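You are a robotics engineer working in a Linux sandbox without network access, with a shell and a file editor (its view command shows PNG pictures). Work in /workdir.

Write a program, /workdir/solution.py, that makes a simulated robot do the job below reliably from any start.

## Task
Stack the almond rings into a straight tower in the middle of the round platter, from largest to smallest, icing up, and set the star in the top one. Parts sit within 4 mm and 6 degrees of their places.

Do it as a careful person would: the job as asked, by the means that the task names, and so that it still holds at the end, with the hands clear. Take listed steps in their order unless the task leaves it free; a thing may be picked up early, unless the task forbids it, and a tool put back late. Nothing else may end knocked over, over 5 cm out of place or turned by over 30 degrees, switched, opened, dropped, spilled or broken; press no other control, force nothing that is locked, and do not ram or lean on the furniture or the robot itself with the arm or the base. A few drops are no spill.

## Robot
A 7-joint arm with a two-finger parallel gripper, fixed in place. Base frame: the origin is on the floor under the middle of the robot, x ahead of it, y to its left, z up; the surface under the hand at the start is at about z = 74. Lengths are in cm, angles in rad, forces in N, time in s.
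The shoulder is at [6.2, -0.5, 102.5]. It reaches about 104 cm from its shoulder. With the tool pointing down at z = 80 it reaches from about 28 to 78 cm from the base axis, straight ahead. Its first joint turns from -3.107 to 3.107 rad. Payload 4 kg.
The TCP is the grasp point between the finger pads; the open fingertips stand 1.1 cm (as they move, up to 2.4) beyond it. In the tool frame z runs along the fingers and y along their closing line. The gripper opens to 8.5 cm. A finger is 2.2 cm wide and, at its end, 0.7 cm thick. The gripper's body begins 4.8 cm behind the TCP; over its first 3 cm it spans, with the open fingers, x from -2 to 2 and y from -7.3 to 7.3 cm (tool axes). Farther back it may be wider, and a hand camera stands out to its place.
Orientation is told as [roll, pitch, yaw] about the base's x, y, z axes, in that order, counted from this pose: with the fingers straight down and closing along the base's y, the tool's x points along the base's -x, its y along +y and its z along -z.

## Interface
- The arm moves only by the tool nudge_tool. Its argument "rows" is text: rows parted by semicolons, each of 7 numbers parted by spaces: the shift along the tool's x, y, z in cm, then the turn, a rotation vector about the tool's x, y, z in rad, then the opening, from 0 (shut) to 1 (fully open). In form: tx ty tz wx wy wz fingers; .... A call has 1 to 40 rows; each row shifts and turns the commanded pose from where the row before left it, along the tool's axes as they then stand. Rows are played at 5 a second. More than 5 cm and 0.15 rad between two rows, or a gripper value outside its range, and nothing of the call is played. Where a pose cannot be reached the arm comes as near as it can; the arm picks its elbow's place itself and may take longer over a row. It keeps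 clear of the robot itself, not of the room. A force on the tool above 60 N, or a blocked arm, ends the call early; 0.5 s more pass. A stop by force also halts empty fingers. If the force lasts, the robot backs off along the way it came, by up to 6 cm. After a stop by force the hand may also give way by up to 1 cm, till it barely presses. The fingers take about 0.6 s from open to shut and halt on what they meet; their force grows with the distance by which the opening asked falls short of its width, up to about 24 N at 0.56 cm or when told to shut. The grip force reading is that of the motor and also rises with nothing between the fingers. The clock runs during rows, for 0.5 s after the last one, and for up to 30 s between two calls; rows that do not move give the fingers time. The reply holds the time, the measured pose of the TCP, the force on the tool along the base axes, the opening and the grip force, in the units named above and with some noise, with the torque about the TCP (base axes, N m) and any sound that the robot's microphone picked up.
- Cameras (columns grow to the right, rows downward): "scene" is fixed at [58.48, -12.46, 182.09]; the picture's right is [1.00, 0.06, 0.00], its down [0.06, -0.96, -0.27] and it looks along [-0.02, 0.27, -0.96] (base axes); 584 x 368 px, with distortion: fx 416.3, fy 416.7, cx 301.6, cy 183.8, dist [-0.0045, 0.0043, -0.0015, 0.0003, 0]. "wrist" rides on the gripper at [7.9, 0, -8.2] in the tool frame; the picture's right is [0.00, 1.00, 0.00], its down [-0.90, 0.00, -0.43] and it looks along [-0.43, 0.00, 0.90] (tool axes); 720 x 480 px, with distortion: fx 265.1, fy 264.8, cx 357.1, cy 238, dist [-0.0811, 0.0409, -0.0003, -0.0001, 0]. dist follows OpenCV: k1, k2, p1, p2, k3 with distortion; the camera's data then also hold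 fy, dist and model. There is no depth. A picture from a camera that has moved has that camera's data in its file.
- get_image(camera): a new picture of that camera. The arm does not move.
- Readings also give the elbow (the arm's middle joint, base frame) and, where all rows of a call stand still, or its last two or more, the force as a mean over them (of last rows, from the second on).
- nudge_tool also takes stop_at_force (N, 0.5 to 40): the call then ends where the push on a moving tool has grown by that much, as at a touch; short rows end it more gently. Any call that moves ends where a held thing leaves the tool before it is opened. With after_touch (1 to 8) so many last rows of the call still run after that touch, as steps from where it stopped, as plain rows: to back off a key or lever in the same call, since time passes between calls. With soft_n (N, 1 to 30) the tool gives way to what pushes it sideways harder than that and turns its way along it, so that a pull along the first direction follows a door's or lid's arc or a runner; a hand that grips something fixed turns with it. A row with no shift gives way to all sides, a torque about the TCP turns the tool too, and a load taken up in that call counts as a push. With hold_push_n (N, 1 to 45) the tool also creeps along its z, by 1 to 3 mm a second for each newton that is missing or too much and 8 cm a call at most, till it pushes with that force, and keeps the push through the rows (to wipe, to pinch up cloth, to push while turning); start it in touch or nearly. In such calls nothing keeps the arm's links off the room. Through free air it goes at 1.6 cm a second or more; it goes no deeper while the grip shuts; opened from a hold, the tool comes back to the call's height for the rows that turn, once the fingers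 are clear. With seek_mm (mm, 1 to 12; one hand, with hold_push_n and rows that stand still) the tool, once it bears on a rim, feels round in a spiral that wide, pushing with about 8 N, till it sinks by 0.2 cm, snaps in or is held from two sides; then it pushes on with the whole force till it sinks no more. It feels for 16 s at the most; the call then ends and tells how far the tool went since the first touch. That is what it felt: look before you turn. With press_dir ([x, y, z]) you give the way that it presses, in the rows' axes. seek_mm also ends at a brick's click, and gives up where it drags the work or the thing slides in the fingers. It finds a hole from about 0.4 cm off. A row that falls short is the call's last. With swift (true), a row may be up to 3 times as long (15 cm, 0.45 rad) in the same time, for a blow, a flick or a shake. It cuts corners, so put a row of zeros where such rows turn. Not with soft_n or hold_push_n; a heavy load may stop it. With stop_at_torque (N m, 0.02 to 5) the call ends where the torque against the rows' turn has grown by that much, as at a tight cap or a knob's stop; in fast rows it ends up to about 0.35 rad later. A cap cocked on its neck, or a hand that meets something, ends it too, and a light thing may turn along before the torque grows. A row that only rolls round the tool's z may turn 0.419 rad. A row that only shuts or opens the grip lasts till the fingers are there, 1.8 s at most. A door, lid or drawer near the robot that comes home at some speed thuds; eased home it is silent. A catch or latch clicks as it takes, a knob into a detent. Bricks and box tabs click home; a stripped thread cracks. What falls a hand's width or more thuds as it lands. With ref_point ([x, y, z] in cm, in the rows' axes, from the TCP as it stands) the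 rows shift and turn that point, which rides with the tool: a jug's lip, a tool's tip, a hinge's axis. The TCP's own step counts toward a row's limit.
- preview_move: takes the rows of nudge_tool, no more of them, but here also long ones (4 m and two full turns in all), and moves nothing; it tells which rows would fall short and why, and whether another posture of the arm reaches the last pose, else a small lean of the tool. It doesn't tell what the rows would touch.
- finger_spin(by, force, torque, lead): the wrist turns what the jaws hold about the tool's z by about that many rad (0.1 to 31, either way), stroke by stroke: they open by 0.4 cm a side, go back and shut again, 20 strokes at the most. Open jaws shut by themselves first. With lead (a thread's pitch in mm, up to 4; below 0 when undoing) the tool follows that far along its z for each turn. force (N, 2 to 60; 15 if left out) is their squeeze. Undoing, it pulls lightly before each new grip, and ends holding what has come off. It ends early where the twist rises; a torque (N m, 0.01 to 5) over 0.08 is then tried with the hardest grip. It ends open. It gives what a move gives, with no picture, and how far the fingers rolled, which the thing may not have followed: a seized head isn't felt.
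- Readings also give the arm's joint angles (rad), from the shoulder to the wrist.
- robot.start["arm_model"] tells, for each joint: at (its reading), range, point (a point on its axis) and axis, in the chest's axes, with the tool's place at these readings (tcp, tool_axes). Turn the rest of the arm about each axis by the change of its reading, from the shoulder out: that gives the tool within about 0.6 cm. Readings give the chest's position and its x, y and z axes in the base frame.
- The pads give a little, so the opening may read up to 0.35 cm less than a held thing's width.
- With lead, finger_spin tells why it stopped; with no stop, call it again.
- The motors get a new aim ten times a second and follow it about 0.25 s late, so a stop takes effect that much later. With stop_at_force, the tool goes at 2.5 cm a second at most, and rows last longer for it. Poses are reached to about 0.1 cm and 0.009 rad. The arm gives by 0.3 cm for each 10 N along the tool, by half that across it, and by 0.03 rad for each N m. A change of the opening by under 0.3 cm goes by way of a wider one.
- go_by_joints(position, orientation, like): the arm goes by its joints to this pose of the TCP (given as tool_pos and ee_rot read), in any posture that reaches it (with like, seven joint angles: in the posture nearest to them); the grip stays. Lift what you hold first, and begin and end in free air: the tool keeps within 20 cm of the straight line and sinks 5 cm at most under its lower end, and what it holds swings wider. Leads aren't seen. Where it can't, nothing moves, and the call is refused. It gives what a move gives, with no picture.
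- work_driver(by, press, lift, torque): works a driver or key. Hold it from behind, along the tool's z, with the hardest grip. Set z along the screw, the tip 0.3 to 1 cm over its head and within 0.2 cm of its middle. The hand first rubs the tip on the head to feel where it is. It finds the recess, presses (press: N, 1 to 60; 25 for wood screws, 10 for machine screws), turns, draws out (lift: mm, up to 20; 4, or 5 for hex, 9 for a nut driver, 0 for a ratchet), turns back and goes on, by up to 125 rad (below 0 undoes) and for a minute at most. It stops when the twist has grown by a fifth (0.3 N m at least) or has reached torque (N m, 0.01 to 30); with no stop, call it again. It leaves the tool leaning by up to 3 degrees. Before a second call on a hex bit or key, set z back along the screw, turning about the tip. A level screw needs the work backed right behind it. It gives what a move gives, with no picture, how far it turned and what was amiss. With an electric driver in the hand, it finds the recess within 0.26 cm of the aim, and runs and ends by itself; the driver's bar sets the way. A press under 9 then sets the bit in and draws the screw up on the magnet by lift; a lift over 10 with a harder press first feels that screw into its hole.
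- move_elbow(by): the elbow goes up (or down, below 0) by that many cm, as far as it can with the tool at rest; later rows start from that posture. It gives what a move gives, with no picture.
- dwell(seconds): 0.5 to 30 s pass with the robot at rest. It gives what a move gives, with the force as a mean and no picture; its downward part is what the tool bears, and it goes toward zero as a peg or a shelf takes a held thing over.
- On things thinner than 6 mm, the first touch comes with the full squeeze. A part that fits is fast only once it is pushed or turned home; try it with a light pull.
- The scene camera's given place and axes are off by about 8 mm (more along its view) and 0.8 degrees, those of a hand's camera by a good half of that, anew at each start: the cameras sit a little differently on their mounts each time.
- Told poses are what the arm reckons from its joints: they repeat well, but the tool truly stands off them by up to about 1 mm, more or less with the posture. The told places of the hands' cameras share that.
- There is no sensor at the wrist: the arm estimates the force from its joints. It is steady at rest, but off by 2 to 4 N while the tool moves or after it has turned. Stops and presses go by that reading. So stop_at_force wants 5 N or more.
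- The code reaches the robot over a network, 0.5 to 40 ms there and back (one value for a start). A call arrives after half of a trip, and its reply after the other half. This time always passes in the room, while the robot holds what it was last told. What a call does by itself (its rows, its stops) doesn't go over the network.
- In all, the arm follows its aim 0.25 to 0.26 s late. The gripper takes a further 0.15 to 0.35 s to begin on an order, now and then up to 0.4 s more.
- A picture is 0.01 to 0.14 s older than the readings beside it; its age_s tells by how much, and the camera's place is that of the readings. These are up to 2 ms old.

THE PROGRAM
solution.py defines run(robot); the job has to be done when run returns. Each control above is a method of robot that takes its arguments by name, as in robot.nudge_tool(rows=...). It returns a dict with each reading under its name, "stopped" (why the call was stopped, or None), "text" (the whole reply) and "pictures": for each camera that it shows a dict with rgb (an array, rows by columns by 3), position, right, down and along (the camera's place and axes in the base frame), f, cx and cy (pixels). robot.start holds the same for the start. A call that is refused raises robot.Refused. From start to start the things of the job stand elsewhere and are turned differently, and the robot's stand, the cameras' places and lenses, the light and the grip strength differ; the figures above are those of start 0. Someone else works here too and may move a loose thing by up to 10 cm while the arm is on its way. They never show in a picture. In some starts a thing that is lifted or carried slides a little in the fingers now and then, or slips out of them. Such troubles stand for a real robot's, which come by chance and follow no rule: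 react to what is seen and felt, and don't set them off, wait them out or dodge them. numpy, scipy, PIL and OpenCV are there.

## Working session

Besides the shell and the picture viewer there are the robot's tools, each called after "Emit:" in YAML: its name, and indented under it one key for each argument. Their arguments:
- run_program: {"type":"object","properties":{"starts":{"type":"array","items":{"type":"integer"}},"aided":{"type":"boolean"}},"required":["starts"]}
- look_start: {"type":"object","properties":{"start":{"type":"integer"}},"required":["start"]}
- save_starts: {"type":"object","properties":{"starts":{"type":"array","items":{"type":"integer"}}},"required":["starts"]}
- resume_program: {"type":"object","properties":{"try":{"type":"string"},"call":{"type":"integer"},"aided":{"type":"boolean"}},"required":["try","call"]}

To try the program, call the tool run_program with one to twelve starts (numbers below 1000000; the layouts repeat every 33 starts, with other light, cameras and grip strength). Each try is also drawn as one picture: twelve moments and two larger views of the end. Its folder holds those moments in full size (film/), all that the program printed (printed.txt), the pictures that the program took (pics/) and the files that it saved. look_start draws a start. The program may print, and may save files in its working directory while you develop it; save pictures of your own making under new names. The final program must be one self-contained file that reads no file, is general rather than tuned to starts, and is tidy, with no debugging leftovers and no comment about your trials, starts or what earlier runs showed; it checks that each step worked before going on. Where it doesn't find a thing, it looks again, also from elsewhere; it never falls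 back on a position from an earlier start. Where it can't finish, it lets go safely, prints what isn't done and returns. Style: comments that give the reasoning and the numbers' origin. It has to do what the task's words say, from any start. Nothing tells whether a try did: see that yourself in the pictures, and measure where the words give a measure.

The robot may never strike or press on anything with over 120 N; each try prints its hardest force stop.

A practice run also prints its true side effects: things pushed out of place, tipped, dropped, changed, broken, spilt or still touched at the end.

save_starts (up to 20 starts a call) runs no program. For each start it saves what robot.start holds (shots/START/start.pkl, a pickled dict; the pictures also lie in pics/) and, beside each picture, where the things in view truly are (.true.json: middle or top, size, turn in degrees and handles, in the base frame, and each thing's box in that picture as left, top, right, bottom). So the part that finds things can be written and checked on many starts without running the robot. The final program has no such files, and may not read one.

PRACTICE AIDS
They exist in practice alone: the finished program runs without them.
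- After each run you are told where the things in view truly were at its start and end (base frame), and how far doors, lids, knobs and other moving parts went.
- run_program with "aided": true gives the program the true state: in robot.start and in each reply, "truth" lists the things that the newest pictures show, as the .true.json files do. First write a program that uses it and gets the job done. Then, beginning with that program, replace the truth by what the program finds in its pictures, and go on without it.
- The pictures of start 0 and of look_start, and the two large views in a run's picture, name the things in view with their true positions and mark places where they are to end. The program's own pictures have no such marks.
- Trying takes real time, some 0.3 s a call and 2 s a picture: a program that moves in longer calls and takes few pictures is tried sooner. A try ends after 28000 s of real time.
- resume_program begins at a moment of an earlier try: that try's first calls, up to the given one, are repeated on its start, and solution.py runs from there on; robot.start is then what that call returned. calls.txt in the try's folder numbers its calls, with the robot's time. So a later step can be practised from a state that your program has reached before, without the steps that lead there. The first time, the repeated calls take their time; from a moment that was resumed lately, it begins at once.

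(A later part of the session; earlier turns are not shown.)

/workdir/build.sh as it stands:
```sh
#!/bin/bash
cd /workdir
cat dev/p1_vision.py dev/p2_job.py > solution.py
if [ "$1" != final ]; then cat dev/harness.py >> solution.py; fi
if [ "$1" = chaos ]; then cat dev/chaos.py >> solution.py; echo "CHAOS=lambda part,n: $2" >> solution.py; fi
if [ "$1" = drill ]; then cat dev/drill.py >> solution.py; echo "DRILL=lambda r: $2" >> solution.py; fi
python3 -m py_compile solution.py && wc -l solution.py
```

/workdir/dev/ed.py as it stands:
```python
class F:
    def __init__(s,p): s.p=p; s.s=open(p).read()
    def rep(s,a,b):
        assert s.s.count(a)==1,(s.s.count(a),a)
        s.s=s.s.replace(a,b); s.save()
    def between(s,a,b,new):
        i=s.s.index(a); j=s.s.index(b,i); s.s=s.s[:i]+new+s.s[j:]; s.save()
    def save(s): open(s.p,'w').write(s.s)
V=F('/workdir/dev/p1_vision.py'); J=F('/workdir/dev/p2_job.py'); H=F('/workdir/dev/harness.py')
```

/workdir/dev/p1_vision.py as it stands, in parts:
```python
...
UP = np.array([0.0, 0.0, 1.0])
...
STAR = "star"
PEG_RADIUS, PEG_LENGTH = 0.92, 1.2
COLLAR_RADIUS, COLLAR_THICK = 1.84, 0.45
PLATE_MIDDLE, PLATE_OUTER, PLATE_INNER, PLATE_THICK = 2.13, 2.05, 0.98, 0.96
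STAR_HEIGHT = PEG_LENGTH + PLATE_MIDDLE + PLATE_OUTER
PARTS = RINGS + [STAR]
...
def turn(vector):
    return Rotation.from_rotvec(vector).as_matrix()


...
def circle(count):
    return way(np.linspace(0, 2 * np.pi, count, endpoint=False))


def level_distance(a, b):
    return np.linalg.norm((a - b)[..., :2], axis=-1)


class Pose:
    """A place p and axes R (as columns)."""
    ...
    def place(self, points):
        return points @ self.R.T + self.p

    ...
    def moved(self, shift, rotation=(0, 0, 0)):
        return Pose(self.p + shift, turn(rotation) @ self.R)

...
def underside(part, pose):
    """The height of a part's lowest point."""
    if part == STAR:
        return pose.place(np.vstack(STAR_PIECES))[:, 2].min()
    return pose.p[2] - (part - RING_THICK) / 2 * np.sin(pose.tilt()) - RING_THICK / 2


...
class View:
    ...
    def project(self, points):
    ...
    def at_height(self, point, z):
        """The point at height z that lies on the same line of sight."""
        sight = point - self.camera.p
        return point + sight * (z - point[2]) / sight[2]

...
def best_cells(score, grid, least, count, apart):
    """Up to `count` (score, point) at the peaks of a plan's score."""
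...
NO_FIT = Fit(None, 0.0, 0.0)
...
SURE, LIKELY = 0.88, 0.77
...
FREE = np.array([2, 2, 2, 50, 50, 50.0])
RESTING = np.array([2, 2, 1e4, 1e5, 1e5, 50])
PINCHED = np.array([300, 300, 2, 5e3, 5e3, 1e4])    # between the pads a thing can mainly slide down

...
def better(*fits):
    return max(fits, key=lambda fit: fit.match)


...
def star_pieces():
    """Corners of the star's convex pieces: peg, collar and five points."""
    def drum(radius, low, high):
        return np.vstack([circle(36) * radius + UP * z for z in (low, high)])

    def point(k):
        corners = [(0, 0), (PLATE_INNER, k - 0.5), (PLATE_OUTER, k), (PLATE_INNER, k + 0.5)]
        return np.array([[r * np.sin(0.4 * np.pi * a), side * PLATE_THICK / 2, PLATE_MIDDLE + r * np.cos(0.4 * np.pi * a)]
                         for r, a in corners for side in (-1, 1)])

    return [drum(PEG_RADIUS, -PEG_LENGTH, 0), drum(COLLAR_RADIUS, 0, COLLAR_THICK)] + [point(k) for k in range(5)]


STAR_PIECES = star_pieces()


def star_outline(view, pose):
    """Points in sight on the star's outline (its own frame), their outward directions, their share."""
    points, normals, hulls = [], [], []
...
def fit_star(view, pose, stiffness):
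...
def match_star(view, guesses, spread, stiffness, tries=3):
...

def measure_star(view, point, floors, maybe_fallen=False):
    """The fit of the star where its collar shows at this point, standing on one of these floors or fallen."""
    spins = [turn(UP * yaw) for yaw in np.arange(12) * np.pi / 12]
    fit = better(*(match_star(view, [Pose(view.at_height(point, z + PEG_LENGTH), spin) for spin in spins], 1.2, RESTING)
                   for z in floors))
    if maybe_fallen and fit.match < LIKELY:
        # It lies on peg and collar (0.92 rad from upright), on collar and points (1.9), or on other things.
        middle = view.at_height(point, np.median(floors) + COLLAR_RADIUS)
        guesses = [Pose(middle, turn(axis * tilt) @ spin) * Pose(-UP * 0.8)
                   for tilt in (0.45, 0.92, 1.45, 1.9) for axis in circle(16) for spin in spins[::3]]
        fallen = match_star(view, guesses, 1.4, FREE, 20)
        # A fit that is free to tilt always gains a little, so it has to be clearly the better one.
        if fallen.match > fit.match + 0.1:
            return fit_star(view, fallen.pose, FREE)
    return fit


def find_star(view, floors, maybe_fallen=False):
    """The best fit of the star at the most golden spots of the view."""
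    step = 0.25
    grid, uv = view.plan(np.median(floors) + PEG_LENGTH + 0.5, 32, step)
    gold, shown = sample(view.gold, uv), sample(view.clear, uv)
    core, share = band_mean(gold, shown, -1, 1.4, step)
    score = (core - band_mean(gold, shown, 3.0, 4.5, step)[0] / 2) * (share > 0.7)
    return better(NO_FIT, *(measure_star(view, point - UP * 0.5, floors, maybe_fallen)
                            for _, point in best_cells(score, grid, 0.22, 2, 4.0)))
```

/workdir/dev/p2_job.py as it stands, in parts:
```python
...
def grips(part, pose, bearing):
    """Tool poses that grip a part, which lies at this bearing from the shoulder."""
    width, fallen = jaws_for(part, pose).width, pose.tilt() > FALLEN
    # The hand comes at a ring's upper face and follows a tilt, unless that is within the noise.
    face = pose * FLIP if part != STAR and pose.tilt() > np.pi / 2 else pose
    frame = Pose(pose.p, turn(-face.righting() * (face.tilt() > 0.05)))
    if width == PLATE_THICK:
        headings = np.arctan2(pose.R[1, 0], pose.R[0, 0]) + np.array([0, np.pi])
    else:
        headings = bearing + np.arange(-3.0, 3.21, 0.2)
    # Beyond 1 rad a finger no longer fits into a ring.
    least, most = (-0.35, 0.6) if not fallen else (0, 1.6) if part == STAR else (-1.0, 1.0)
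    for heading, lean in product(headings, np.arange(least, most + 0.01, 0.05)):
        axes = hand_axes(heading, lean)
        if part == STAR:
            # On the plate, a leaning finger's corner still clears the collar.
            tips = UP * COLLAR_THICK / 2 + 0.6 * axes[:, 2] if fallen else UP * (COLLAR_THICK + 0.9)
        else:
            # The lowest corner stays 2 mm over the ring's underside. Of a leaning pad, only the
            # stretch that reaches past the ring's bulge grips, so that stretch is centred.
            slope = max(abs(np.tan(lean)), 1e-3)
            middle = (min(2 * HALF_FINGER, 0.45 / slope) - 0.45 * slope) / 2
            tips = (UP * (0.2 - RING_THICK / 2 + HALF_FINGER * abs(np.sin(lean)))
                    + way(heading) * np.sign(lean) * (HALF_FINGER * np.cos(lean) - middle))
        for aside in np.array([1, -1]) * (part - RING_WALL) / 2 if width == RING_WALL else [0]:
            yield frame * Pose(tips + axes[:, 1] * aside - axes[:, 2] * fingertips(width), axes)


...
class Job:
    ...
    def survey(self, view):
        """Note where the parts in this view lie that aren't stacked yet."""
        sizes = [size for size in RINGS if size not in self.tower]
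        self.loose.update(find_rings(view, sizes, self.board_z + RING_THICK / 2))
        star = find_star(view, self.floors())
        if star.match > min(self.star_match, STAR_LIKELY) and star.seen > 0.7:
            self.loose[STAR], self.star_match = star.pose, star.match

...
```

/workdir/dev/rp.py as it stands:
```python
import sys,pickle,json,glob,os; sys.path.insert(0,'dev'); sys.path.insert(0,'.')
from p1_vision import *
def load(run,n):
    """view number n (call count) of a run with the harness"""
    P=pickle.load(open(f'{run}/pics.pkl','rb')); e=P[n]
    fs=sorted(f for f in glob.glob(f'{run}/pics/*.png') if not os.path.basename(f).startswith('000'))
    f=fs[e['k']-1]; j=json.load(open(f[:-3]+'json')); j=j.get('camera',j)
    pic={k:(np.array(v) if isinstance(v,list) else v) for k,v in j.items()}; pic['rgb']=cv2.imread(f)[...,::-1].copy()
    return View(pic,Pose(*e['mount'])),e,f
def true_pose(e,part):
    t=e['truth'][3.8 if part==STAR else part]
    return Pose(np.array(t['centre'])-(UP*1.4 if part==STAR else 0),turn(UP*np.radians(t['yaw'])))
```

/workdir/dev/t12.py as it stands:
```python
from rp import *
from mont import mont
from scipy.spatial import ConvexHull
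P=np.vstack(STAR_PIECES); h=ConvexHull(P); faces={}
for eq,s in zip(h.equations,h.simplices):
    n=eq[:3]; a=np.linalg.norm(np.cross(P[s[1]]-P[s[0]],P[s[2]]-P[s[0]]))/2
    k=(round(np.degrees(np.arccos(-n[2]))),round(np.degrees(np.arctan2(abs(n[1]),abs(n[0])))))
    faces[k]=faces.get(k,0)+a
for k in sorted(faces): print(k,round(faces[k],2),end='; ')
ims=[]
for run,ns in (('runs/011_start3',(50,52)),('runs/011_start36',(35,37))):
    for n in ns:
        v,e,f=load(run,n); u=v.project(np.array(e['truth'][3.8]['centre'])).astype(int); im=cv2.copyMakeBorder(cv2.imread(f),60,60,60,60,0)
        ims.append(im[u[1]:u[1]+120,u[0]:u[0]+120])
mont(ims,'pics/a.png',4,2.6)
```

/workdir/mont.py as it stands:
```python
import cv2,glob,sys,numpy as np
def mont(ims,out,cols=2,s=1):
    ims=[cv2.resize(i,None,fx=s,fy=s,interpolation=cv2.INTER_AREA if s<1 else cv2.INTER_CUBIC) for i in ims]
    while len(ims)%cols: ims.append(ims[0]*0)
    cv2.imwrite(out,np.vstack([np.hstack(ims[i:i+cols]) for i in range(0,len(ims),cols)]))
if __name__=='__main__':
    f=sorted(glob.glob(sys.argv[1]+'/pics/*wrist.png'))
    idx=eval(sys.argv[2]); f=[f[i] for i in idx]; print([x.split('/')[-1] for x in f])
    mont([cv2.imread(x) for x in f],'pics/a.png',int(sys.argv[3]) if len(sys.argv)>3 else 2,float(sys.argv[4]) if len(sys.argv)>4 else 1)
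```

View /workdir/pics/a.png

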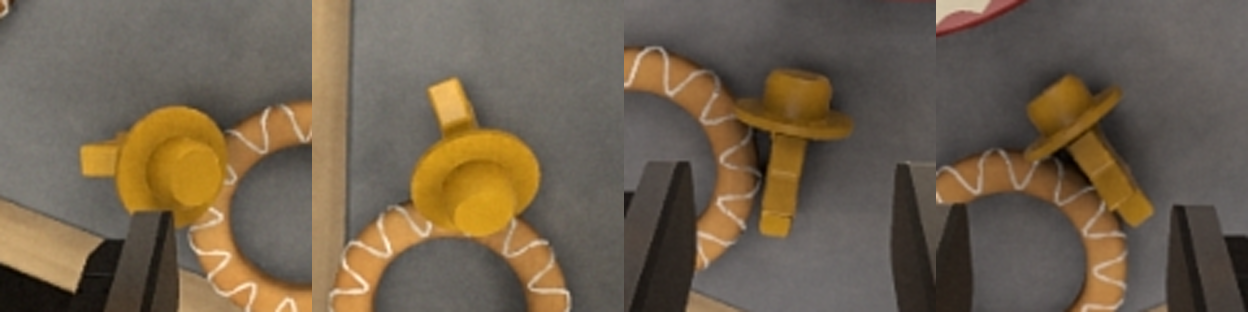

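```bash
cd /workdir && python3 - <<'E'
import sys; sys.path.insert(0,'dev')
from ed import *
V.between('def measure_star(','def find_star','''def measure_star(view, point, floors, maybe_fallen=False):
    """The fit of the star where its collar shows at this point, standing on one of these floors or fallen."""
    yaws = [turn(UP * yaw) for yaw in np.arange(24) * np.pi / 12]
    fit = better(*(match_star(view, [Pose(view.at_height(point, z + PEG_LENGTH), yaw) for yaw in yaws[:12]], 1.2, RESTING)
                   for z in floors))
    if not maybe_fallen or fit.match > LIKELY:
        return fit
    guesses = []
    for (tilt, spin), yaw, z in product(STAR_RESTS, yaws, floors):
        pose = Pose(R=yaw @ turn([0, tilt, 0]) @ turn(UP * spin)) * Pose(-UP * 0.9)     # about its middle
        guesses.append(pose.moved(view.at_height(point, z - underside(STAR, pose))))
    fallen = match_star(view, guesses, 1.4, ROLLING, 20)
    askew_fit = fit_star(view, fit.pose, FREE) if fit.pose else NO_FIT
    # A fit that is free to tilt always gains a little, so it has to be clearly the better one.
    other = better(fallen, askew_fit)
    return other if other.match > fit.match + 0.1 else fit


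''')
V.rep('''STAR_PIECES = star_pieces()
''','''STAR_PIECES = star_pieces()
# The faces of its convex hull on which it may lie, as tilt and spin about its axis: on peg and
# collar, on collar and one point, on collar and two points, and on two points with the peg in the air.
STAR_RESTS = [(0.92, k * np.pi / 6) for k in range(6)] + [(1.54, 0), (1.92, 1.36), (1.92, -1.36), (2.51, 0)]
''')
V.rep('''PINCHED = np''','''ROLLING = np.array([2, 2, 1e4, 50, 50, 50])
PINCHED = np''')
V.rep('''    return better(NO_FIT, *(measure_star(view, point - UP * 0.5, floors, maybe_fallen)
                            for _, point in best_cells(score, grid, 0.22, 2, 4.0)))''','''    fits = [measure_star(view, point - UP * 0.5, floors, maybe_fallen) for _, point in best_cells(score, grid, 0.22, 2, 4.0)]
    # A piece of its outline would suit many a thing.
    return better(NO_FIT, *(fit for fit in fits if fit.seen > 0.7))''')
J.rep(" and star.seen > 0.7:",":")
J.rep('''    least, most = (-0.35, 0.6) if not fallen else (0, 1.6) if part == STAR else (-1.0, 1.0)
''','''    least, most = (-0.35, 0.6) if not fallen else (-2.5, 2.5) if part == STAR else (-1.0, 1.0)
''')
E
cat > dev/t14.py <<'E'
from rp import *
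import time
for run in ('runs/011_start3','runs/011_start36'):
    P=pickle.load(open(run+'/pics.pkl','rb'))
    for n in sorted(P):
        v,e,f=load(run,n); T=e['truth'].get(3.8)
        if not T or T['tilt']<10 or n>62: continue
        t=time.process_time(); a=find_star(v,[75,74]); x=find_star(v,[75,74],True)
        print(n,T['tilt'],'upright %.2f'%a.match,x.pose and ((x.pose.place(UP*1.4)-T['centre']).round(2),round(np.degrees(x.pose.tilt())),'m %.2f'%x.match),'%.1fs'%(time.process_time()-t))
E
python3 dev/t14.py
```

```text
50 144 upright 0.56 (array([-0.02,  0.01,  0.16]), 143, 'm 0.77') 3.4s
52 144 upright 0.43 (array([-0.06, -0.02,  0.18]), 142, 'm 0.64') 6.6s
54 144 upright 0.00 None 6.5s
56 144 upright 0.25 (array([-0.02, -0.01,  0.16]), 142, 'm 0.71') 4.4s
58 144 upright 0.51 (array([-0.02,  0.02,  0.17]), 143, 'm 0.83') 4.6s
60 144 upright 0.33 (array([-0.04, -0.04,  0.09]), 148, 'm 0.85') 2.3s
62 144 upright 0.30 (array([-0.03, -0.  ,  0.16]), 143, 'm 0.71') 4.5s
35 90 upright 0.32 (array([0.15, 0.02, 0.09]), 68, 'm 0.66') 3.0s
37 90 upright 0.33 (array([-0.08,  0.03, -0.8 ]), 80, 'm 0.66') 2.9s
39 90 upright 0.37 (array([ 0.02, -0.1 , -1.06]), 74, 'm 0.64') 4.0s
41 90 upright 0.35 (array([ 0.08, -0.08,  0.26]), 78, 'm 0.68') 2.0s
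43 90 upright 0.27 (array([-0.19,  0.05, -0.91]), 68, 'm 0.64') 2.0s
45 90 upright 0.38 (array([0.15, 0.07, 0.2 ]), 63, 'm 0.67') 4.7s
47 90 upright 0.22 (array([-1.37,  3.8 , -1.03]), 90, 'm 0.55') 3.8s
49 90 upright 0.00 None 0.0s
51 90 upright 0.35 (array([ 26.49, -50.63,  -0.15]), 95, 'm 0.46') 4.3s
53 90 upright 0.30 (array([-0.62, -0.02, -0.94]), 86, 'm 0.41') 2.4s
55 90 upright 0.00 None 0.0s
57 90 upright 0.33 (array([ 0.45, -0.35, -0.95]), 86, 'm 0.51') 3.0s
59 90 upright 0.00 None 0.0s
61 90 upright 0.00 None 0.0s
```

```bash
cd /workdir && cat > dev/t15.py <<'E'
from rp import *
from mont import mont
import p1_vision as V
ims=[]
for run,ns in (('runs/011_start36',(35,37,41)),('runs/011_start3',(52,))):
    for n in ns:
        v,e,f=load(run,n); T=e['truth'][3.8]; c=np.array(T['centre']); u=v.project(c).astype(int); S=4
        im=cv2.resize(cv2.imread(f)[u[1]-40:u[1]+40,u[0]-40:u[0]+40],None,fx=S,fy=S,interpolation=cv2.INTER_CUBIC)
        G=[Pose(c,turn(UP*y)@turn([0,np.radians(T['tilt']),0]))*Pose(-UP*1.4) for y in np.arange(0,6.28,.05)]
        fit=match_star(v,G,0.2,RESTING,10); x=find_star(v,[75,74],True); print(fit.match,(fit.pose.place(UP*1.4)-c).round(2),x.match)
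        for p,col in ((fit.pose,(0,255,0)),(x.pose,(255,0,255))):
            pts=star_outline(v,p)[0]
            for q in (v.project(p.place(pts))-(u-40)+.5)*S-.5: cv2.circle(im,(int(round(q[0])),int(round(q[1]))),1,col,-1)
        ims.append(im)
mont(ims,'pics/a.png',4,1)
E
python3 dev/t15.py
```

```text
0.6583333333333333 [0.19 0.1  0.  ] 0.6639344262295082
0.46078431372549017 [0.12 0.05 0.  ] 0.6611570247933884
0.652542372881356 [0.18 0.11 0.  ] 0.6796875
0.6081081081081081 [-0.02 -0.05  0.  ] 0.6351351351351351
```

View /workdir/pics/a.png

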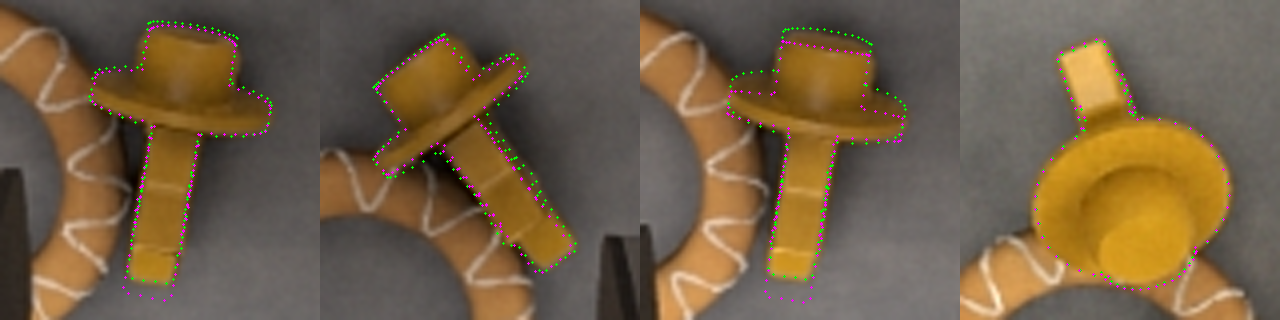

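```bash
cd /workdir && cat > dev/t16.py <<'E'
from rp import *
import p1_vision as V
cases=[]
for run,ns in (('runs/011_start36',(35,37,39,41,43,45)),('runs/011_start3',(50,52,58,60))):
    for n in ns:
        v,e,f=load(run,n); T=e['truth'][3.8]; c=np.array(T['centre'])
        G=[Pose(c,turn(UP*y)@turn([0,np.radians(T['tilt']),0]))*Pose(-UP*1.4) for y in np.arange(0,6.28,.05)]
        cases.append((v,match_star(v,G,0.2,RESTING,10).pose))
print(T)
for run in sorted(glob.glob('runs/008_*'))[:6]:
    P=pickle.load(open(run+'/pics.pkl','rb')); n=sorted(P)[-4]; v,e,f=load(run,n); p=true_pose(e,STAR)
    fit=measure_star(v,p.p,[p.p[2]-1.2])
    if fit.match>.6: cases.append((v,fit.pose))
def setp(q):
    def drum(r0,r1,low,high): return np.vstack([circle(36)*r0+UP*low,circle(36)*r1+UP*high])
    V.PLATE_MIDDLE,V.PLATE_OUTER,V.PLATE_INNER,V.PLATE_THICK=q[7:11]
    P=V.star_pieces(); P[0]=np.vstack([drum(q[0],q[1],-1.2,-1.2+q[2]),circle(36)*q[3]]); P[1]=drum(q[4],q[4],q[5],q[6]); V.STAR_PIECES=P
def score(q):
    setp(q); return np.array([V.fit_star(v,p,RESTING).match for v,p in cases])
q=np.array([.92,.92,.2,.92,1.84,0,.45,2.13,2.05,.98,.96]); best=score(q); print(best.round(2),best.mean())
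for step in (.1,.06,.04,.03):
    for i in range(len(q)):
        for s in (1,-1):
            while True:
                r=q.copy(); r[i]+=s*step; m=score(r)
                if m.mean()>best.mean()+.002: q,best=r,m
                else: break
    print(q.round(2),best.round(2),best.mean())
E
time python3 dev/t16.py
```

```text
{'name': 'star topper', 'centre': [40.1, 27.0, 77.1], 'size': [3.8, 3.8, 5.3], 'yaw': 160.0, 'tilt': 144, 'foot_top_z': [73.9, 80.4]}Traceback (most recent call last):
  File "/workdir/dev/t16.py", line 11, in <module>
    P=pickle.load(open(run+'/pics.pkl','rb')); n=sorted(P)[-4]; v,e,f=load(run,n); p=true_pose(e,STAR)
                                                 ~~~~~~~~~^^^^
IndexError: list index out of range

real	0m4.935s
user	0m4.957s
sys	0m0.145s
```

```bash
cd /workdir && sed -i 's/    P=pickle.load(open(run+.\/pics.pkl.,.rb.)); n=sorted(P)\[-4\]/    P=pickle.load(open(run+"\/pics.pkl","rb"))\n    if len(P)<20: continue\n    n=sorted(P)[-4]/; s/\[:6\]:/[:9]:/' dev/t16.py && time python3 dev/t16.py
```

```text
{'name': 'star topper', 'centre': [40.1, 27.0, 77.1], 'size': [3.8, 3.8, 5.3], 'yaw': 160.0, 'tilt': 144, 'foot_top_z': [73.9, 80.4]}
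[0.66 0.39 0.53 0.65 0.37 0.55 0.78 0.57 0.79 0.7  0.85 0.93 0.95 0.9
 0.89 0.78 0.91 0.88] 0.7263427636427776
[0.72 0.92 0.2  1.12 1.84 0.   0.45 2.13 2.05 1.18 0.96] [0.72 0.47 0.61 0.75 0.45 0.68 0.8  0.65 0.87 0.79 0.85 0.93 0.95 0.93
 0.91 0.81 0.89 0.88] 0.7752540540447392
[0.72 0.92 0.2  1.12 1.84 0.   0.39 2.13 2.05 1.18 0.96] [0.77 0.58 0.73 0.77 0.54 0.74 0.82 0.58 0.8  0.8  0.82 0.85 0.93 0.92
 0.89 0.79 0.87 0.86] 0.7817661049111089
[0.72 0.92 0.24 1.12 1.88 0.08 0.39 2.13 2.05 1.22 0.96] [0.76 0.53 0.7  0.78 0.51 0.72 0.82 0.69 0.94 0.83 0.85 0.93 0.95 0.98
 0.88 0.78 0.87 0.88] 0.8002846666883541
[0.72 0.92 0.24 1.12 1.88 0.11 0.36 2.13 2.05 1.22 0.96] [0.75 0.59 0.73 0.8  0.49 0.69 0.82 0.71 0.94 0.81 0.84 0.93 0.95 1.
 0.88 0.79 0.87 0.89] 0.8056312987312529
real	0m34.935s
user	0m34.930s
sys	0m0.169s
```

```bash
cd /workdir && python3 - <<'E'
import sys; sys.path.insert(0,'dev')
from ed import *
V.rep('''PEG_RADIUS, PEG_LENGTH = 0.92, 1.2
COLLAR_RADIUS, COLLAR_THICK = 1.84, 0.45
PLATE_MIDDLE, PLATE_OUTER, PLATE_INNER, PLATE_THICK = 2.13, 2.05, 0.98, 0.96
''','''PEG_LENGTH, COLLAR_RADIUS, COLLAR_THICK = 1.2, 1.88, 0.45
PEG_SHAPE = [(0.74, -PEG_LENGTH), (0.93, -0.95), (1.07, 0)]     # radius and height
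COLLAR_SHAPE = [(COLLAR_RADIUS, 0.1), (COLLAR_RADIUS, 0.36)]    # its edge is rounded
PLATE_MIDDLE, PLATE_OUTER, PLATE_INNER, PLATE_THICK = 2.13, 2.05, 1.2, 0.96
''')
V.rep('''    def drum(radius, low, high):
        return np.vstack([circle(36) * radius + UP * z for z in (low, high)])
''','''    def turned(shape):
        return np.vstack([circle(36) * radius + UP * z for radius, z in shape])
''')
V.rep("[drum(PEG_RADIUS, -PEG_LENGTH, 0), drum(COLLAR_RADIUS, 0, COLLAR_THICK)]","[turned(PEG_SHAPE), turned(COLLAR_SHAPE)]")
V.rep("ROLLING = np.array([2, 2, 1e4, 50, 50, 50])\n","")
V.rep("1.4, ROLLING, 20)","1.4, RESTING, 20)")
V.rep("[(0.92, k * np.pi / 6) for k in range(6)]","[(0.87, k * np.pi / 9) for k in range(9)]")
E
python3 dev/t12.py | tr ';' '\n' | awk '{printf "%s;",$0}'; echo; sed -i 's/n>62/n>48+14*("t3"==run[-2:])/' dev/t14.py; python3 dev/t14.py; cat dev/t8.py
```

```text
(0, 0) 1.71; (49, 5) 1.58; (49, 15) 1.58; (49, 25) 1.58; (49, 35) 1.58; (49, 45) 1.58; (49, 55) 1.58; (49, 65) 1.58; (49, 75) 1.58; (49, 85) 1.58; (87, 15) 1.75; (88, 5) 1.75; (88, 25) 1.75; (89, 0) 2.56; (90, 35) 2.21; (90, 45) 0.34; (90, 55) 0.34; (90, 65) 0.34; (90, 75) 0.34; (90, 85) 0.34; (94, 45) 1.58; (99, 55) 1.59; (104, 65) 1.63; (110, 74) 14.47; (110, 75) 2.67; (110, 85) 2.67; (144, 0) 4.63; ;
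50 144 upright 0.55 (array([-0.02, -0.01,  0.15]), 144, 'm 0.78') 3.9s
52 144 upright 0.42 (array([-0.01, -0.05,  0.15]), 144, 'm 0.71') 7.2s
54 144 upright 0.00 None 8.0s
56 144 upright 0.29 (array([ 0.  , -0.08,  0.13]), 144, 'm 0.55') 7.6s
58 144 upright 0.52 (array([-0.01,  0.01,  0.15]), 144, 'm 0.96') 7.1s
60 144 upright 0.28 (array([-0.02, -0.05,  0.15]), 144, 'm 0.79') 4.1s
62 144 upright 0.34 (array([-0.  , -0.03,  0.14]), 144, 'm 0.60') 7.5s
35 90 upright 0.32 (array([0.16, 0.05, 0.02]), 88, 'm 0.74') 4.0s
37 90 upright 0.32 (array([0.17, 0.03, 0.02]), 88, 'm 0.54') 3.9s
39 90 upright 0.34 (array([0.14, 0.03, 0.02]), 88, 'm 0.69') 8.0s
41 90 upright 0.35 (array([0.16, 0.07, 0.02]), 88, 'm 0.78') 4.0s
43 90 upright 0.27 (array([0.19, 0.03, 0.02]), 88, 'm 0.51') 4.1s
45 90 upright 0.31 (array([0.16, 0.07, 0.01]), 88, 'm 0.66') 9.0s
47 90 upright 0.23 (array([ 0.5 , -0.97,  0.02]), 88, 'm 0.56') 7.6s
from rp import *
import glob
for run in sorted(glob.glob('runs/00[78]_*')):
    P=pickle.load(open(run+'/pics.pkl','rb')); ns=sorted(P)
    if len(ns)<20: continue
    out=[]
    v,e,f=load(run,ns[-4]); t=true_pose(e,STAR)
    for dz in (0,-1,1):
        r=measure_star(v,t.p+[.2,.2,0],[t.p[2]+dz]); fr=fit_star(v,r.pose,np.array([2,2,2,1e5,1e5,50.])); fr=fit_star(v,fr.pose,np.array([2,2,2,1e5,1e5,50.]))
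        out.append('%d: m%.2f e%.2f free z%.2f'%(dz,r.match,level_distance(r.pose.p,t.p),fr.pose.p[2]-t.p[2]))
    inner=t.place(np.r_[circle(12)*1.4+UP*.45]); g=np.median(sample(v.gold,v.project(inner)))
    v,e,f=load(run,ns[-1]); t=true_pose(e,STAR); r=measure_star(v,t.p,[t.p[2]])
    g2=np.median(sample(v.gold,v.project(t.place(circle(12)*1.4+UP*.45))))
    # the tower without a star: the picture after the last ring
    v,e,f=load(run,ns[-5]); r0=measure_star(v,t.p,[t.p[2]]); g0=np.median(sample(v.gold,v.project(t.place(circle(12)*1.4+UP*.45))))
    print(run[-7:],' | '.join(out),'gold %.2f || set m%.2f gold %.2f; none m%.2f gold %.2f'%(g,r.match,g2,r0.match,g0))
```

```bash
cd /workdir && cat > dev/t8.py <<'E'
from rp import *
def s(r,t): return 'm%.2f e%.2f z%.1f t%.0f'%(r.match,level_distance(r.pose.p,t.p),r.pose.p[2]-t.p[2],np.degrees(r.pose.tilt())) if r.pose else 'none'
for run in sorted(glob.glob('runs/00[78]_*')):
    P=pickle.load(open(run+'/pics.pkl','rb')); ns=sorted(P)
    if len(ns)<20: continue
    v,e,f=load(run,ns[-4]); t=true_pose(e,STAR); a=s(measure_star(v,t.p+[.2,.2,0],[75,74],True),t)
    v,e,f=load(run,ns[-1]); t=true_pose(e,STAR); b=s(measure_star(v,t.p,[t.p[2]-1.2],True),t)
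    v,e,f=load(run,ns[-5]); c=s(measure_star(v,t.p,[t.p[2]-1.2],True),t)
    print(run[-7:],a,'| set',b,'| none',c)
E
python3 dev/t8.py; ./build.sh drill "[STAR,STAR,STAR,8.2,13.8,5.8]"
```

```text
start33 m0.77 e0.13 z-0.0 t0 | set m0.68 e0.09 z0.0 t0 | none none
start41 m0.87 e0.17 z0.0 t0 | set m0.89 e0.23 z0.0 t0 | none none
start34 m0.85 e0.05 z-0.0 t0 | set m0.82 e0.06 z0.0 t0 | none none
start43 m0.93 e0.08 z0.0 t0 | set m0.67 e0.06 z0.0 t0 | none m0.13 e32.51 z0.2 t50
start53 m0.98 e0.23 z-0.0 t0 | set m0.84 e0.11 z-0.0 t0 | none none
start60 m0.97 e0.11 z0.0 t0 | set m0.75 e0.09 z0.0 t0 | none none
start61 m0.88 e0.16 z0.0 t0 | set m0.67 e0.26 z0.0 t0 | none none
start65 m0.79 e0.13 z0.0 t0 | set m0.78 e0.19 z0.0 t0 | none none
start69 m0.87 e0.31 z-0.0 t0 | set m0.80 e0.37 z0.0 t0 | none m0.58 e14.75 z0.7 t88
start71 m0.89 e0.16 z-0.0 t0 | set m0.77 e0.19 z0.0 t0 | none m0.01 e1.18 z0.0 t0
start78 m0.90 e0.08 z-0.0 t0 | set m0.70 e0.04 z-0.0 t0 | none none
start82 m0.85 e0.21 z-0.0 t0 | set m0.77 e0.19 z0.0 t0 | none none
start91 m0.87 e0.08 z0.0 t0 | set m0.66 e0.08 z0.0 t0 | none none
1572 solution.py
```

Emit:
run_program:
  starts: [3,37]
  aided: true

```text
start 3: the program ran to its end; ended at 353 s after 77 calls; force stops 0; side effects: none; picture: runs/012_start3/film.png
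truly, at the start (base frame, cm): cake platter middle [57.6, 33.2, 75.6], turned -44.0 degrees; almond ring middle [23.7, 49.2, 75.6], turned -44.0 degrees; almond ring middle [63.4, 10.4, 75.6], turned -7.0 degrees; almond ring middle [86.5, 11.1, 75.6], turned 30.0 degrees; almond ring middle [46.7, 49.3, 75.6], turned 67.0 degrees; almond ring middle [76.7, -2.2, 75.6], turned -149.0 degrees; almond ring middle [35.9, 61.1, 75.6], turned 141.0 degrees; almond ring middle [74.5, 23.3, 75.6], turned 178.0 degrees; almond ring middle [34.9, 37.0, 75.6], turned -145.0 degrees; almond ring middle [43.9, 22.8, 75.6], turned 23.0 degrees; almond ring middle [23.7, 49.2, 75.6], turned -71.0 degrees; almond ring middle [63.4, 10.4, 75.6], turned -34.0 degrees; almond ring middle [86.5, 11.1, 75.6], turned 3.0 degrees; almond ring middle [46.7, 49.3, 75.6], turned 40.0 degrees; star topper middle [51.2, 17.9, 77.6], turned -44.0 degrees; grey work board middle [54.5, 30.0, 74.5], turned -44.0 degrees
truly, at the end (base frame, cm): cake platter middle [57.6, 33.2, 75.6], turned -44.0 degrees; almond ring middle [23.7, 49.2, 75.6], turned -44.0 degrees; almond ring middle [63.4, 10.4, 75.6], turned -7.0 degrees; almond ring middle [86.5, 11.1, 75.6], turned 30.0 degrees; almond ring middle [46.7, 49.3, 75.6], turned 67.0 degrees; almond ring middle [76.7, -2.2, 75.6], turned -149.0 degrees; almond ring middle [35.9, 61.1, 75.6], turned 141.0 degrees; almond ring middle [74.5, 23.3, 75.6], turned 178.0 degrees; almond ring middle [34.9, 37.0, 75.6], turned -145.0 degrees; almond ring middle [43.8, 22.8, 75.6], turned 23.0 degrees; almond ring middle [23.7, 49.2, 75.6], turned -71.0 degrees; almond ring middle [86.5, 11.1, 75.6], turned 3.0 degrees; almond ring middle [46.7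, 49.3, 75.6], turned 40.0 degrees; star topper middle [52.3, 17.4, 76.3], turned 45.0 degrees; grey work board middle [54.5, 30.0, 74.5], turned -44.0 degrees; ring cake leaflet middle [82.2, 46.3, 87.3], turned -41.0 degrees
t call last):
  File "solution.py", line 1569, in run
    t=_truth(j,part,'upset'); n=_recover(j,part); out.append((part,t,n,_truth(j,part,'end')))
                                ~~~~~~~~^^^^^^^^
  File "solution.py", line 1550, in _recover
    j.attempts[part]=2; j.approach(part); p=j.loose[part]
                        ~~~~~~~~~~^^^^^^
  File "solution.py", line 1259, in approach
    raise Unfinished(f"the hand can't get at {name(part)}")
<run_path>.Unfinished: the hand can't get at the star

[]

start 37: the program ran to its end; ended at 662 s after 163 calls; force stops 0; side effects: none; picture: runs/012_start37/film.png
truly, at the start (base frame, cm): cake platter middle [49.7, -22.0, 75.6], turned -91.0 degrees; almond ring middle [38.2, 13.7, 75.6], turned -91.0 degrees; almond ring middle [36.9, -41.8, 75.6], turned -54.0 degrees; almond ring middle [53.1, -58.3, 75.6], turned -17.0 degrees; almond ring middle [54.0, -3.1, 75.6], turned 20.0 degrees; almond ring middle [36.1, -58.3, 75.6], turned 57.0 degrees; almond ring middle [55.2, 12.9, 75.6], turned 94.0 degrees; almond ring middle [53.9, -41.1, 75.6], turned 131.0 degrees; almond ring middle [37.0, -2.8, 75.6], turned 168.0 degrees; almond ring middle [33.8, -15.8, 75.6], turned -155.0 degrees; almond ring middle [38.2, 13.7, 75.6], turned -118.0 degrees; almond ring middle [36.9, -41.8, 75.6], turned -81.0 degrees; almond ring middle [53.1, -58.3, 75.6], turned -44.0 degrees; almond ring middle [54.0, -3.1, 75.6], turned -7.0 degrees; star topper middle [31.1, -26.0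, 77.6], turned 27.0 degrees; grey work board middle [45.2, -22.0, 74.5], turned -91.0 degrees
truly, at the end (base frame, cm): cake platter middle [49.7, -22.0, 75.6], turned -91.0 degrees; almond ring middle [38.2, 13.7, 75.6], turned -91.0 degrees; almond ring middle [36.9, -41.8, 75.6], turned -54.0 degrees; almond ring middle [53.1, -58.3, 75.6], turned -17.0 degrees; almond ring middle [54.0, -3.1, 75.6], turned 20.0 degrees; almond ring middle [36.1, -58.3, 75.6], turned 57.0 degrees; almond ring middle [55.2, 12.9, 75.6], turned 94.0 degrees; almond ring middle [53.9, -41.1, 75.6], turned 131.0 degrees; almond ring middle [37.0, -2.8, 75.6], turned 168.0 degrees; almond ring middle [33.8, -15.8, 75.6], turned -155.0 degrees; almond ring middle [38.2, 13.7, 75.6], turned -118.0 degrees; almond ring middle [36.9, -41.8, 75.6], turned -81.0 degrees; almond ring middle [53.1, -58.3, 75.6], turned -44.0 degrees; almond ring middle [54.0, -3.1, 75.6], turned -7.0 degrees; star topper middle [33.9, -25.1, 76.9], turned 8.0 degrees; grey work board middle [45.2, -22.0, 74.5], turned -91.0 degrees
t call last):
  File "solution.py", line 1569, in run
    t=_truth(j,part,'upset'); n=_recover(j,part); out.append((part,t,n,_truth(j,part,'end')))
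                                ~~~~~~~~^^^^^^^^
  File "solution.py", line 1550, in _recover
    j.attempts[part]=2; j.approach(part); p=j.loose[part]
                        ~~~~~~~~~~^^^^^^
  File "solution.py", line 1259, in approach
    raise Unfinished(f"the hand can't get at {name(part)}")
<run_path>.Unfinished: the hand can't get at the star

[('star', 90, 1, 0)]
```

```bash
cd /workdir && for s in 3 37; do grep -v "^ *#.* $\|find_rings\|measure_star.*False\|find_star" runs/012_start$s/log.txt | sed -n '/TRUE/,$p' | head -42 | cut -c1-190; echo; done
```

```text
TRUE upset star [52.3, 17.4, 76.3] 109
>search  star [47.74, 22.81, 74.96]
  measure_star V35 [52.56, 17.59, 75.66] (74.96 73.96) True -> Fit(P(51.16 18.51 76.85 t110.1) m0.82 s0.53) ERR [-0.19, 0.21, 0.07] truetilt 109 3.0s
  measure_star V37 [52.4, 17.26, 75.66] (74.96 73.96) True -> Fit(P(51.15 18.51 76.85 t110.0) m0.85 s1.00) ERR [-0.18, 0.22, 0.07] truetilt 109 3.3s
  measure_star V37 [59.4, -6.99, 75.66] (74.96 73.96) True -> Fit(P(59.76 -5.86 76.16 t0.0) m0.41 s0.34) ERR [7.46, -23.26, 1.26] truetilt 109 2.9s
search -> None  16.3s
plan_grip  star -> P(52.03 17.83 78.17 t147.2) lean 0.57 twist -1.10 up 1.35 0.4s
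measure_star V39 [51.15, 18.51, 76.85] (74.96 73.96) True -> Fit(P(51.03 18.53 76.82 t110.5) m0.49 s1.00) ERR [-0.28, 0.28, 0.03] truetilt 109 4.4s
>search  star [51.15, 18.51, 76.85]
  measure_star V41 [52.42, 17.4, 75.66] (74.96 73.96) True -> Fit(P(51.18 18.45 76.84 t110.0) m0.51 s1.00) ERR [-0.16, 0.16, 0.06] truetilt 109 3.3s
  measure_star V43 [52.24, 17.51, 75.66] (74.96 73.96) True -> Fit(P(51.16 18.47 76.85 t110.1) m0.77 s1.00) ERR [-0.17, 0.18, 0.07] truetilt 109 3.6s
search -> None  11.6s
plan_grip  star -> P(52.04 17.79 78.17 t147.1) lean 0.58 twist -1.10 up 1.35 0.3s
measure_star V45 [51.16, 18.47, 76.85] (74.96 73.96) True -> Fit(P(51.07 18.51 76.82 t110.4) m0.44 s1.00) ERR [-0.23, 0.26, 0.03] truetilt 109 4.0s
>search  star [51.16, 18.47, 76.85]
  measure_star V47 [52.52, 17.21, 75.66] (74.96 73.96) True -> Fit(P(51.16 18.47 76.85 t110.1) m0.71 s1.00) ERR [-0.16, 0.18, 0.07] truetilt 109 3.8s
  measure_star V47 [66.77, -13.29, 75.66] (74.96 73.96) True -> Fit(P(65.58 -13.81 76.16 t0.1) m0.31 s0.91) ERR [13.28, -31.21, 1.26] truetilt 109 4.2s
search -> None  11.1s
plan_grip  star -> P(52.05 17.80 78.17 t147.1) lean 0.57 twist -1.10 up 1.35 0.3s
measure_star V49 [51.16, 18.47, 76.85] (74.96 73.96) True -> Fit(P(51.06 18.52 76.82 t110.4) m0.44 s1.00) ERR [-0.24, 0.27, 0.03] truetilt 109 4.3s
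>search  star [51.16, 18.47, 76.85]
  measure_star V51 [52.34, 17.27, 75.66] (74.96 73.96) True -> Fit(P(51.16 18.47 76.85 t110.1) m0.80 s1.00) ERR [-0.17, 0.19, 0.07] truetilt 109 3.3s
search -> None  5.6s
plan_grip  star -> P(52.04 17.79 78.17 t147.1) lean 0.57 twist -1.10 up 1.35 0.3s
measure_star V53 [51.16, 18.47, 76.85] (74.96 73.96) True -> Fit(P(51.06 18.55 76.82 t110.2) m0.52 s1.00) ERR [-0.25, 0.3, 0.04] truetilt 109 4.3s
>search  star [51.16, 18.47, 76.85]
  measure_star V55 [52.38, 17.37, 75.66] (74.96 73.96) True -> Fit(P(51.02 18.34 75.85 t110.0) m0.62 s1.00) ERR [-0.31, 0.05, -0.93] truetilt 109 3.6s
search -> None  6.1s
plan_grip  star -> P(51.85 17.71 77.22 t150.0) lean 0.52 twist -1.10 up 1.40 0.4s
measure_star V57 [51.02, 18.34, 75.85] (74.96 73.96) True -> Fit(P(51.04 18.57 76.82 t110.4) m0.48 s1.00) ERR [-0.26, 0.31, 0.03] truetilt 109 4.3s
>search  star [51.02, 18.34, 75.85]
  measure_star V59 [52.53, 17.17, 75.66] (74.96 73.96) True -> Fit(P(51.16 18.47 76.85 t110.1) m0.75 s1.00) ERR [-0.17, 0.18, 0.06] truetilt 109 3.6s
  measure_star V59 [66.53, -12.58, 75.66] (74.96 73.96) True -> Fit(P(65.57 -14.54 75.16 t0.1) m0.31 s0.80) ERR [13.27, -31.94, 0.26] truetilt 109 4.0s
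search -> None  11.1s
plan_grip  star -> P(52.04 17.79 78.17 t147.1) lean 0.57 twist -1.10 up 1.35 0.3s
measure_star V61 [51.16, 18.47, 76.85] (74.96 73.96) True -> Fit(P(51.02 18.54 76.81 t110.4) m0.44 s1.00) ERR [-0.31, 0.26, 0.02] truetilt 109 4.1s
>search  star [51.16, 18.47, 76.85]
  measure_star V63 [52.33, 17.31, 75.66] (74.96 73.96) True -> Fit(P(51.17 18.48 76.85 t110.1) m0.78 s1.00) ERR [-0.16, 0.2, 0.07] truetilt 109 3.2s
search -> None  5.2s
plan_grip  star -> P(52.05 17.81 78.17 t147.1) lean 0.57 twist -1.10 up 1.35 0.3s
measure_star V65 [51.17, 18.48, 76.85] (74.96 73.96) True -> Fit(P(51.03 18.53 76.81 t110.4) m0.45 s1.00) ERR [-0.3, 0.24, 0.02] truetilt 109 3.8s
>search  star [51.17, 18.48, 76.85]

TRUE upset star [36.3, -28.1, 76.9] 90
>search  star [36.45, -28.99, 75.03]
  measure_star V33 [36.15, -29.57, 75.73] (75.03 74.03) True -> Fit(P(36.31 -29.60 76.90 t88.3) m0.72 s1.00) ERR [0.09, -0.1, 0.04] truetilt 90 3.7s
search -> None  6.0s
plan_grip  star -> P(36.27 -28.44 78.29 t145.8) lean 0.60 twist 2.26 up 0.95 0.3s
measure_star V35 [36.31, -29.6, 76.9] (75.03 74.03) True -> Fit(P(36.28 -29.73 76.90 t88.3) m0.67 s1.00) ERR [0.03, -0.23, 0.04] truetilt 90 3.9s
plan_grip  star -> P(36.46 -28.52 78.23 t142.8) lean 0.65 twist 2.28 up 0.90 0.3s
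>pick  star
 plan_grip  star -> P(36.46 -28.52 78.23 t142.8) lean 0.65 twist 2.28 up 0.90 0.3s
pick -> True  0.4s
>put_aside 
 plan_laying  0.00 -> P(44.57 -51.88 77.51 t128.4) lean 0.90 twist 1.19 tilt 0 0.1s
put_aside -> None  0.2s
TRUE after righting star [45.7, -51.5, 77.6] 0
plan_grip  star -> P(45.81 -51.60 79.99 t180.0) lean 0.00 twist 0.91 up -0.00 0.0s
measure_star V48 [45.81, -51.6, 76.23] (75.03 74.03) True -> Fit(P(45.76 -51.41 76.23 t0.1) m0.89 s1.00) ERR [0.06, 0.09, 0.03] truetilt 0 0.2s
plan_grip  star -> P(45.76 -51.41 79.99 t180.0) lean 0.00 twist 1.06 up 0.00 0.0s
TRUE end star [45.7, -51.5, 77.6] 0
plan_grip  star -> P(45.76 -51.41 79.99 t180.0) lean 0.00 twist 1.06 up 0.00 0.0s
measure_star V52 [45.76, -51.41, 76.23] (75.03 74.03) True -> Fit(P(45.77 -51.42 76.23 t0.1) m0.89 s1.00) ERR [0.08, 0.08, 0.03] truetilt 0 0.2s
plan_grip  star -> P(45.77 -51.42 79.99 t180.0) lean 0.00 twist 1.07 up 0.00 0.0s
>pick  star
 plan_grip  star -> P(45.77 -51.42 79.99 t180.0) lean 0.00 twist 1.07 up 0.00 0.0s
pick -> True  0.1s
TRUE upset star [33.9, -25.1, 76.9] 88
>search  star [34.45, -18.96, 75.03]
  measure_star V63 [33.94, -23.94, 75.73] (75.03 74.03) True -> Fit(P(33.81 -23.81 75.91 t88.0) m0.58 s1.00) ERR [-0.15, -0.11, -0.94] truetilt 88 3.9s
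  measure_star V65 [34.14, -24.29, 75.73] (75.03 74.03) True -> Fit(P(34.26 -24.32 75.23 t0.1) m0.58 s0.44) ERR [0.35, 0.79, -0.27] truetilt 88 2.6s
  measure_star V67 [33.78, -23.84, 75.73] (75.03 74.03) True -> Fit(P(33.48 -23.88 75.40 t49.8) m0.55 s1.00) ERR [-0.23, 0.16, -0.59] truetilt 88 3.6s
  measure_star V71 [33.05, -25.43, 75.73] (75.03 74.03) True -> Fit(P(33.96 -23.59 76.91 t88.2) m0.39 s1.00) ERR [0.16, 0.11, 0.05] truetilt 88 4.0s
  measure_star V77 [33.74, -23.76, 75.73] (75.03 74.03) True -> Fit(P(33.54 -23.50 75.91 t88.2) m0.60 s0.85) ERR [-0.39, 0.2, -0.95] truetilt 88 3.1s
search -> None  39.5s
plan_grip  star -> P(33.37 -24.51 77.38 t151.4) lean 0.50 twist -0.87 up 1.05 0.3s
measure_star V79 [33.54, -23.5, 75.91] (75.03 74.03) True -> Fit(P(34.17 -23.09 75.92 t109.9) m0.49 s1.00) ERR [0.32, 3.33, -1.45] truetilt 88 4.4s
>search  star [33.54, -23.5, 75.91]
  measure_star V81 [33.96, -23.79, 75.73] (75.03 74.03) True -> Fit(P(33.99 -23.60 76.90 t88.3) m0.57 s1.00) ERR [0.0, 0.1, 0.04] truetilt 88 3.4s
  measure_star V83 [34.09, -23.99, 75.73] (75.03 74.03) True -> Fit(P(34.11 -23.90 76.91 t88.2) m0.52 s1.00) ERR [0.12, -0.2, 0.05] truetilt 88 3.4s
  measure_star V85 [22.41, -55.13, 75.73] (75.03 74.03) True -> Fit(P(20.22 -58.18 74.66 t2.5) m0.41 s0.29) ERR [-13.62, -33.08, -0.84] truetilt 88 3.8s
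  measure_star V85 [33.91, -23.63, 75.73] (75.03 74.03) True -> Fit(P(33.78 -23.57 75.91 t88.1) m0.62 s1.00) ERR [-0.19, 0.13, -0.95] truetilt 88 3.2s
search -> None  22.5s
plan_grip  star -> P(33.55 -24.63 77.33 t148.5) lean 0.55 twist -0.89 up 1.00 0.3s
measure_star V87 [33.78, -23.57, 75.91] (75.03 74.03) True -> Fit(P(34.00 -23.90 76.90 t109.9) m0.46 s1.00) ERR [0.1, 2.51, -0.47] truetilt 88 4.1s
```

```bash
cd /workdir && cat > dev/t15.py <<'E'
from rp import *
from mont import mont
ims=[];gs=[]
for run,ns in (('runs/012_start3',(39,41)),('runs/012_start37',(63,71,79))):
    for n in ns:
        v,e,f=load(run,n); T=e['truth'][3.8]; c=np.array(T['centre']); u=v.project(c).astype(int); S=2.5; h=50
        im=cv2.resize(cv2.imread(f)[u[1]-h:u[1]+h,u[0]-h:u[0]+h],None,fx=S,fy=S,interpolation=cv2.INTER_CUBIC)
        g=cv2.resize(cv2.applyColorMap(np.clip(v.gold*400,0,255).astype(np.uint8),cv2.COLORMAP_JET)[u[1]-h:u[1]+h,u[0]-h:u[0]+h],None,fx=S,fy=S)
        G=[Pose(c,turn(UP*y)@turn([0,np.radians(T['tilt']),0])@turn(UP*s))*Pose(-UP*1.4) for y in np.arange(0,6.28,.05) for s in ((0,) if T['tilt']<95 else (1.36,-1.36))]
        fit=match_star(v,G,0.2,RESTING,10); print(fit.match,(fit.pose.place(UP*1.4)-c).round(2))
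        p=fit.pose; pts=star_outline(v,p)[0]
        for q in (v.project(p.place(pts))-(u-h)+.5)*S-.5: cv2.circle(im,(int(round(q[0])),int(round(q[1]))),0,(0,255,0),-1)
        ims.append(im); gs.append(g)
mont(ims+gs,'pics/a.png',5,1)
E
python3 dev/t15.py
```

```text
0.5431034482758621 [-0.35  0.33 -0.03]
0.6222222222222222 [-0.16  0.14 -0.01]
0.5434782608695652 [ 0.01  0.01 -0.  ]
0.40860215053763443 [0.12 0.08 0.  ]
0.5730337078651685 [ 0.04  0.34 -0.02]
```

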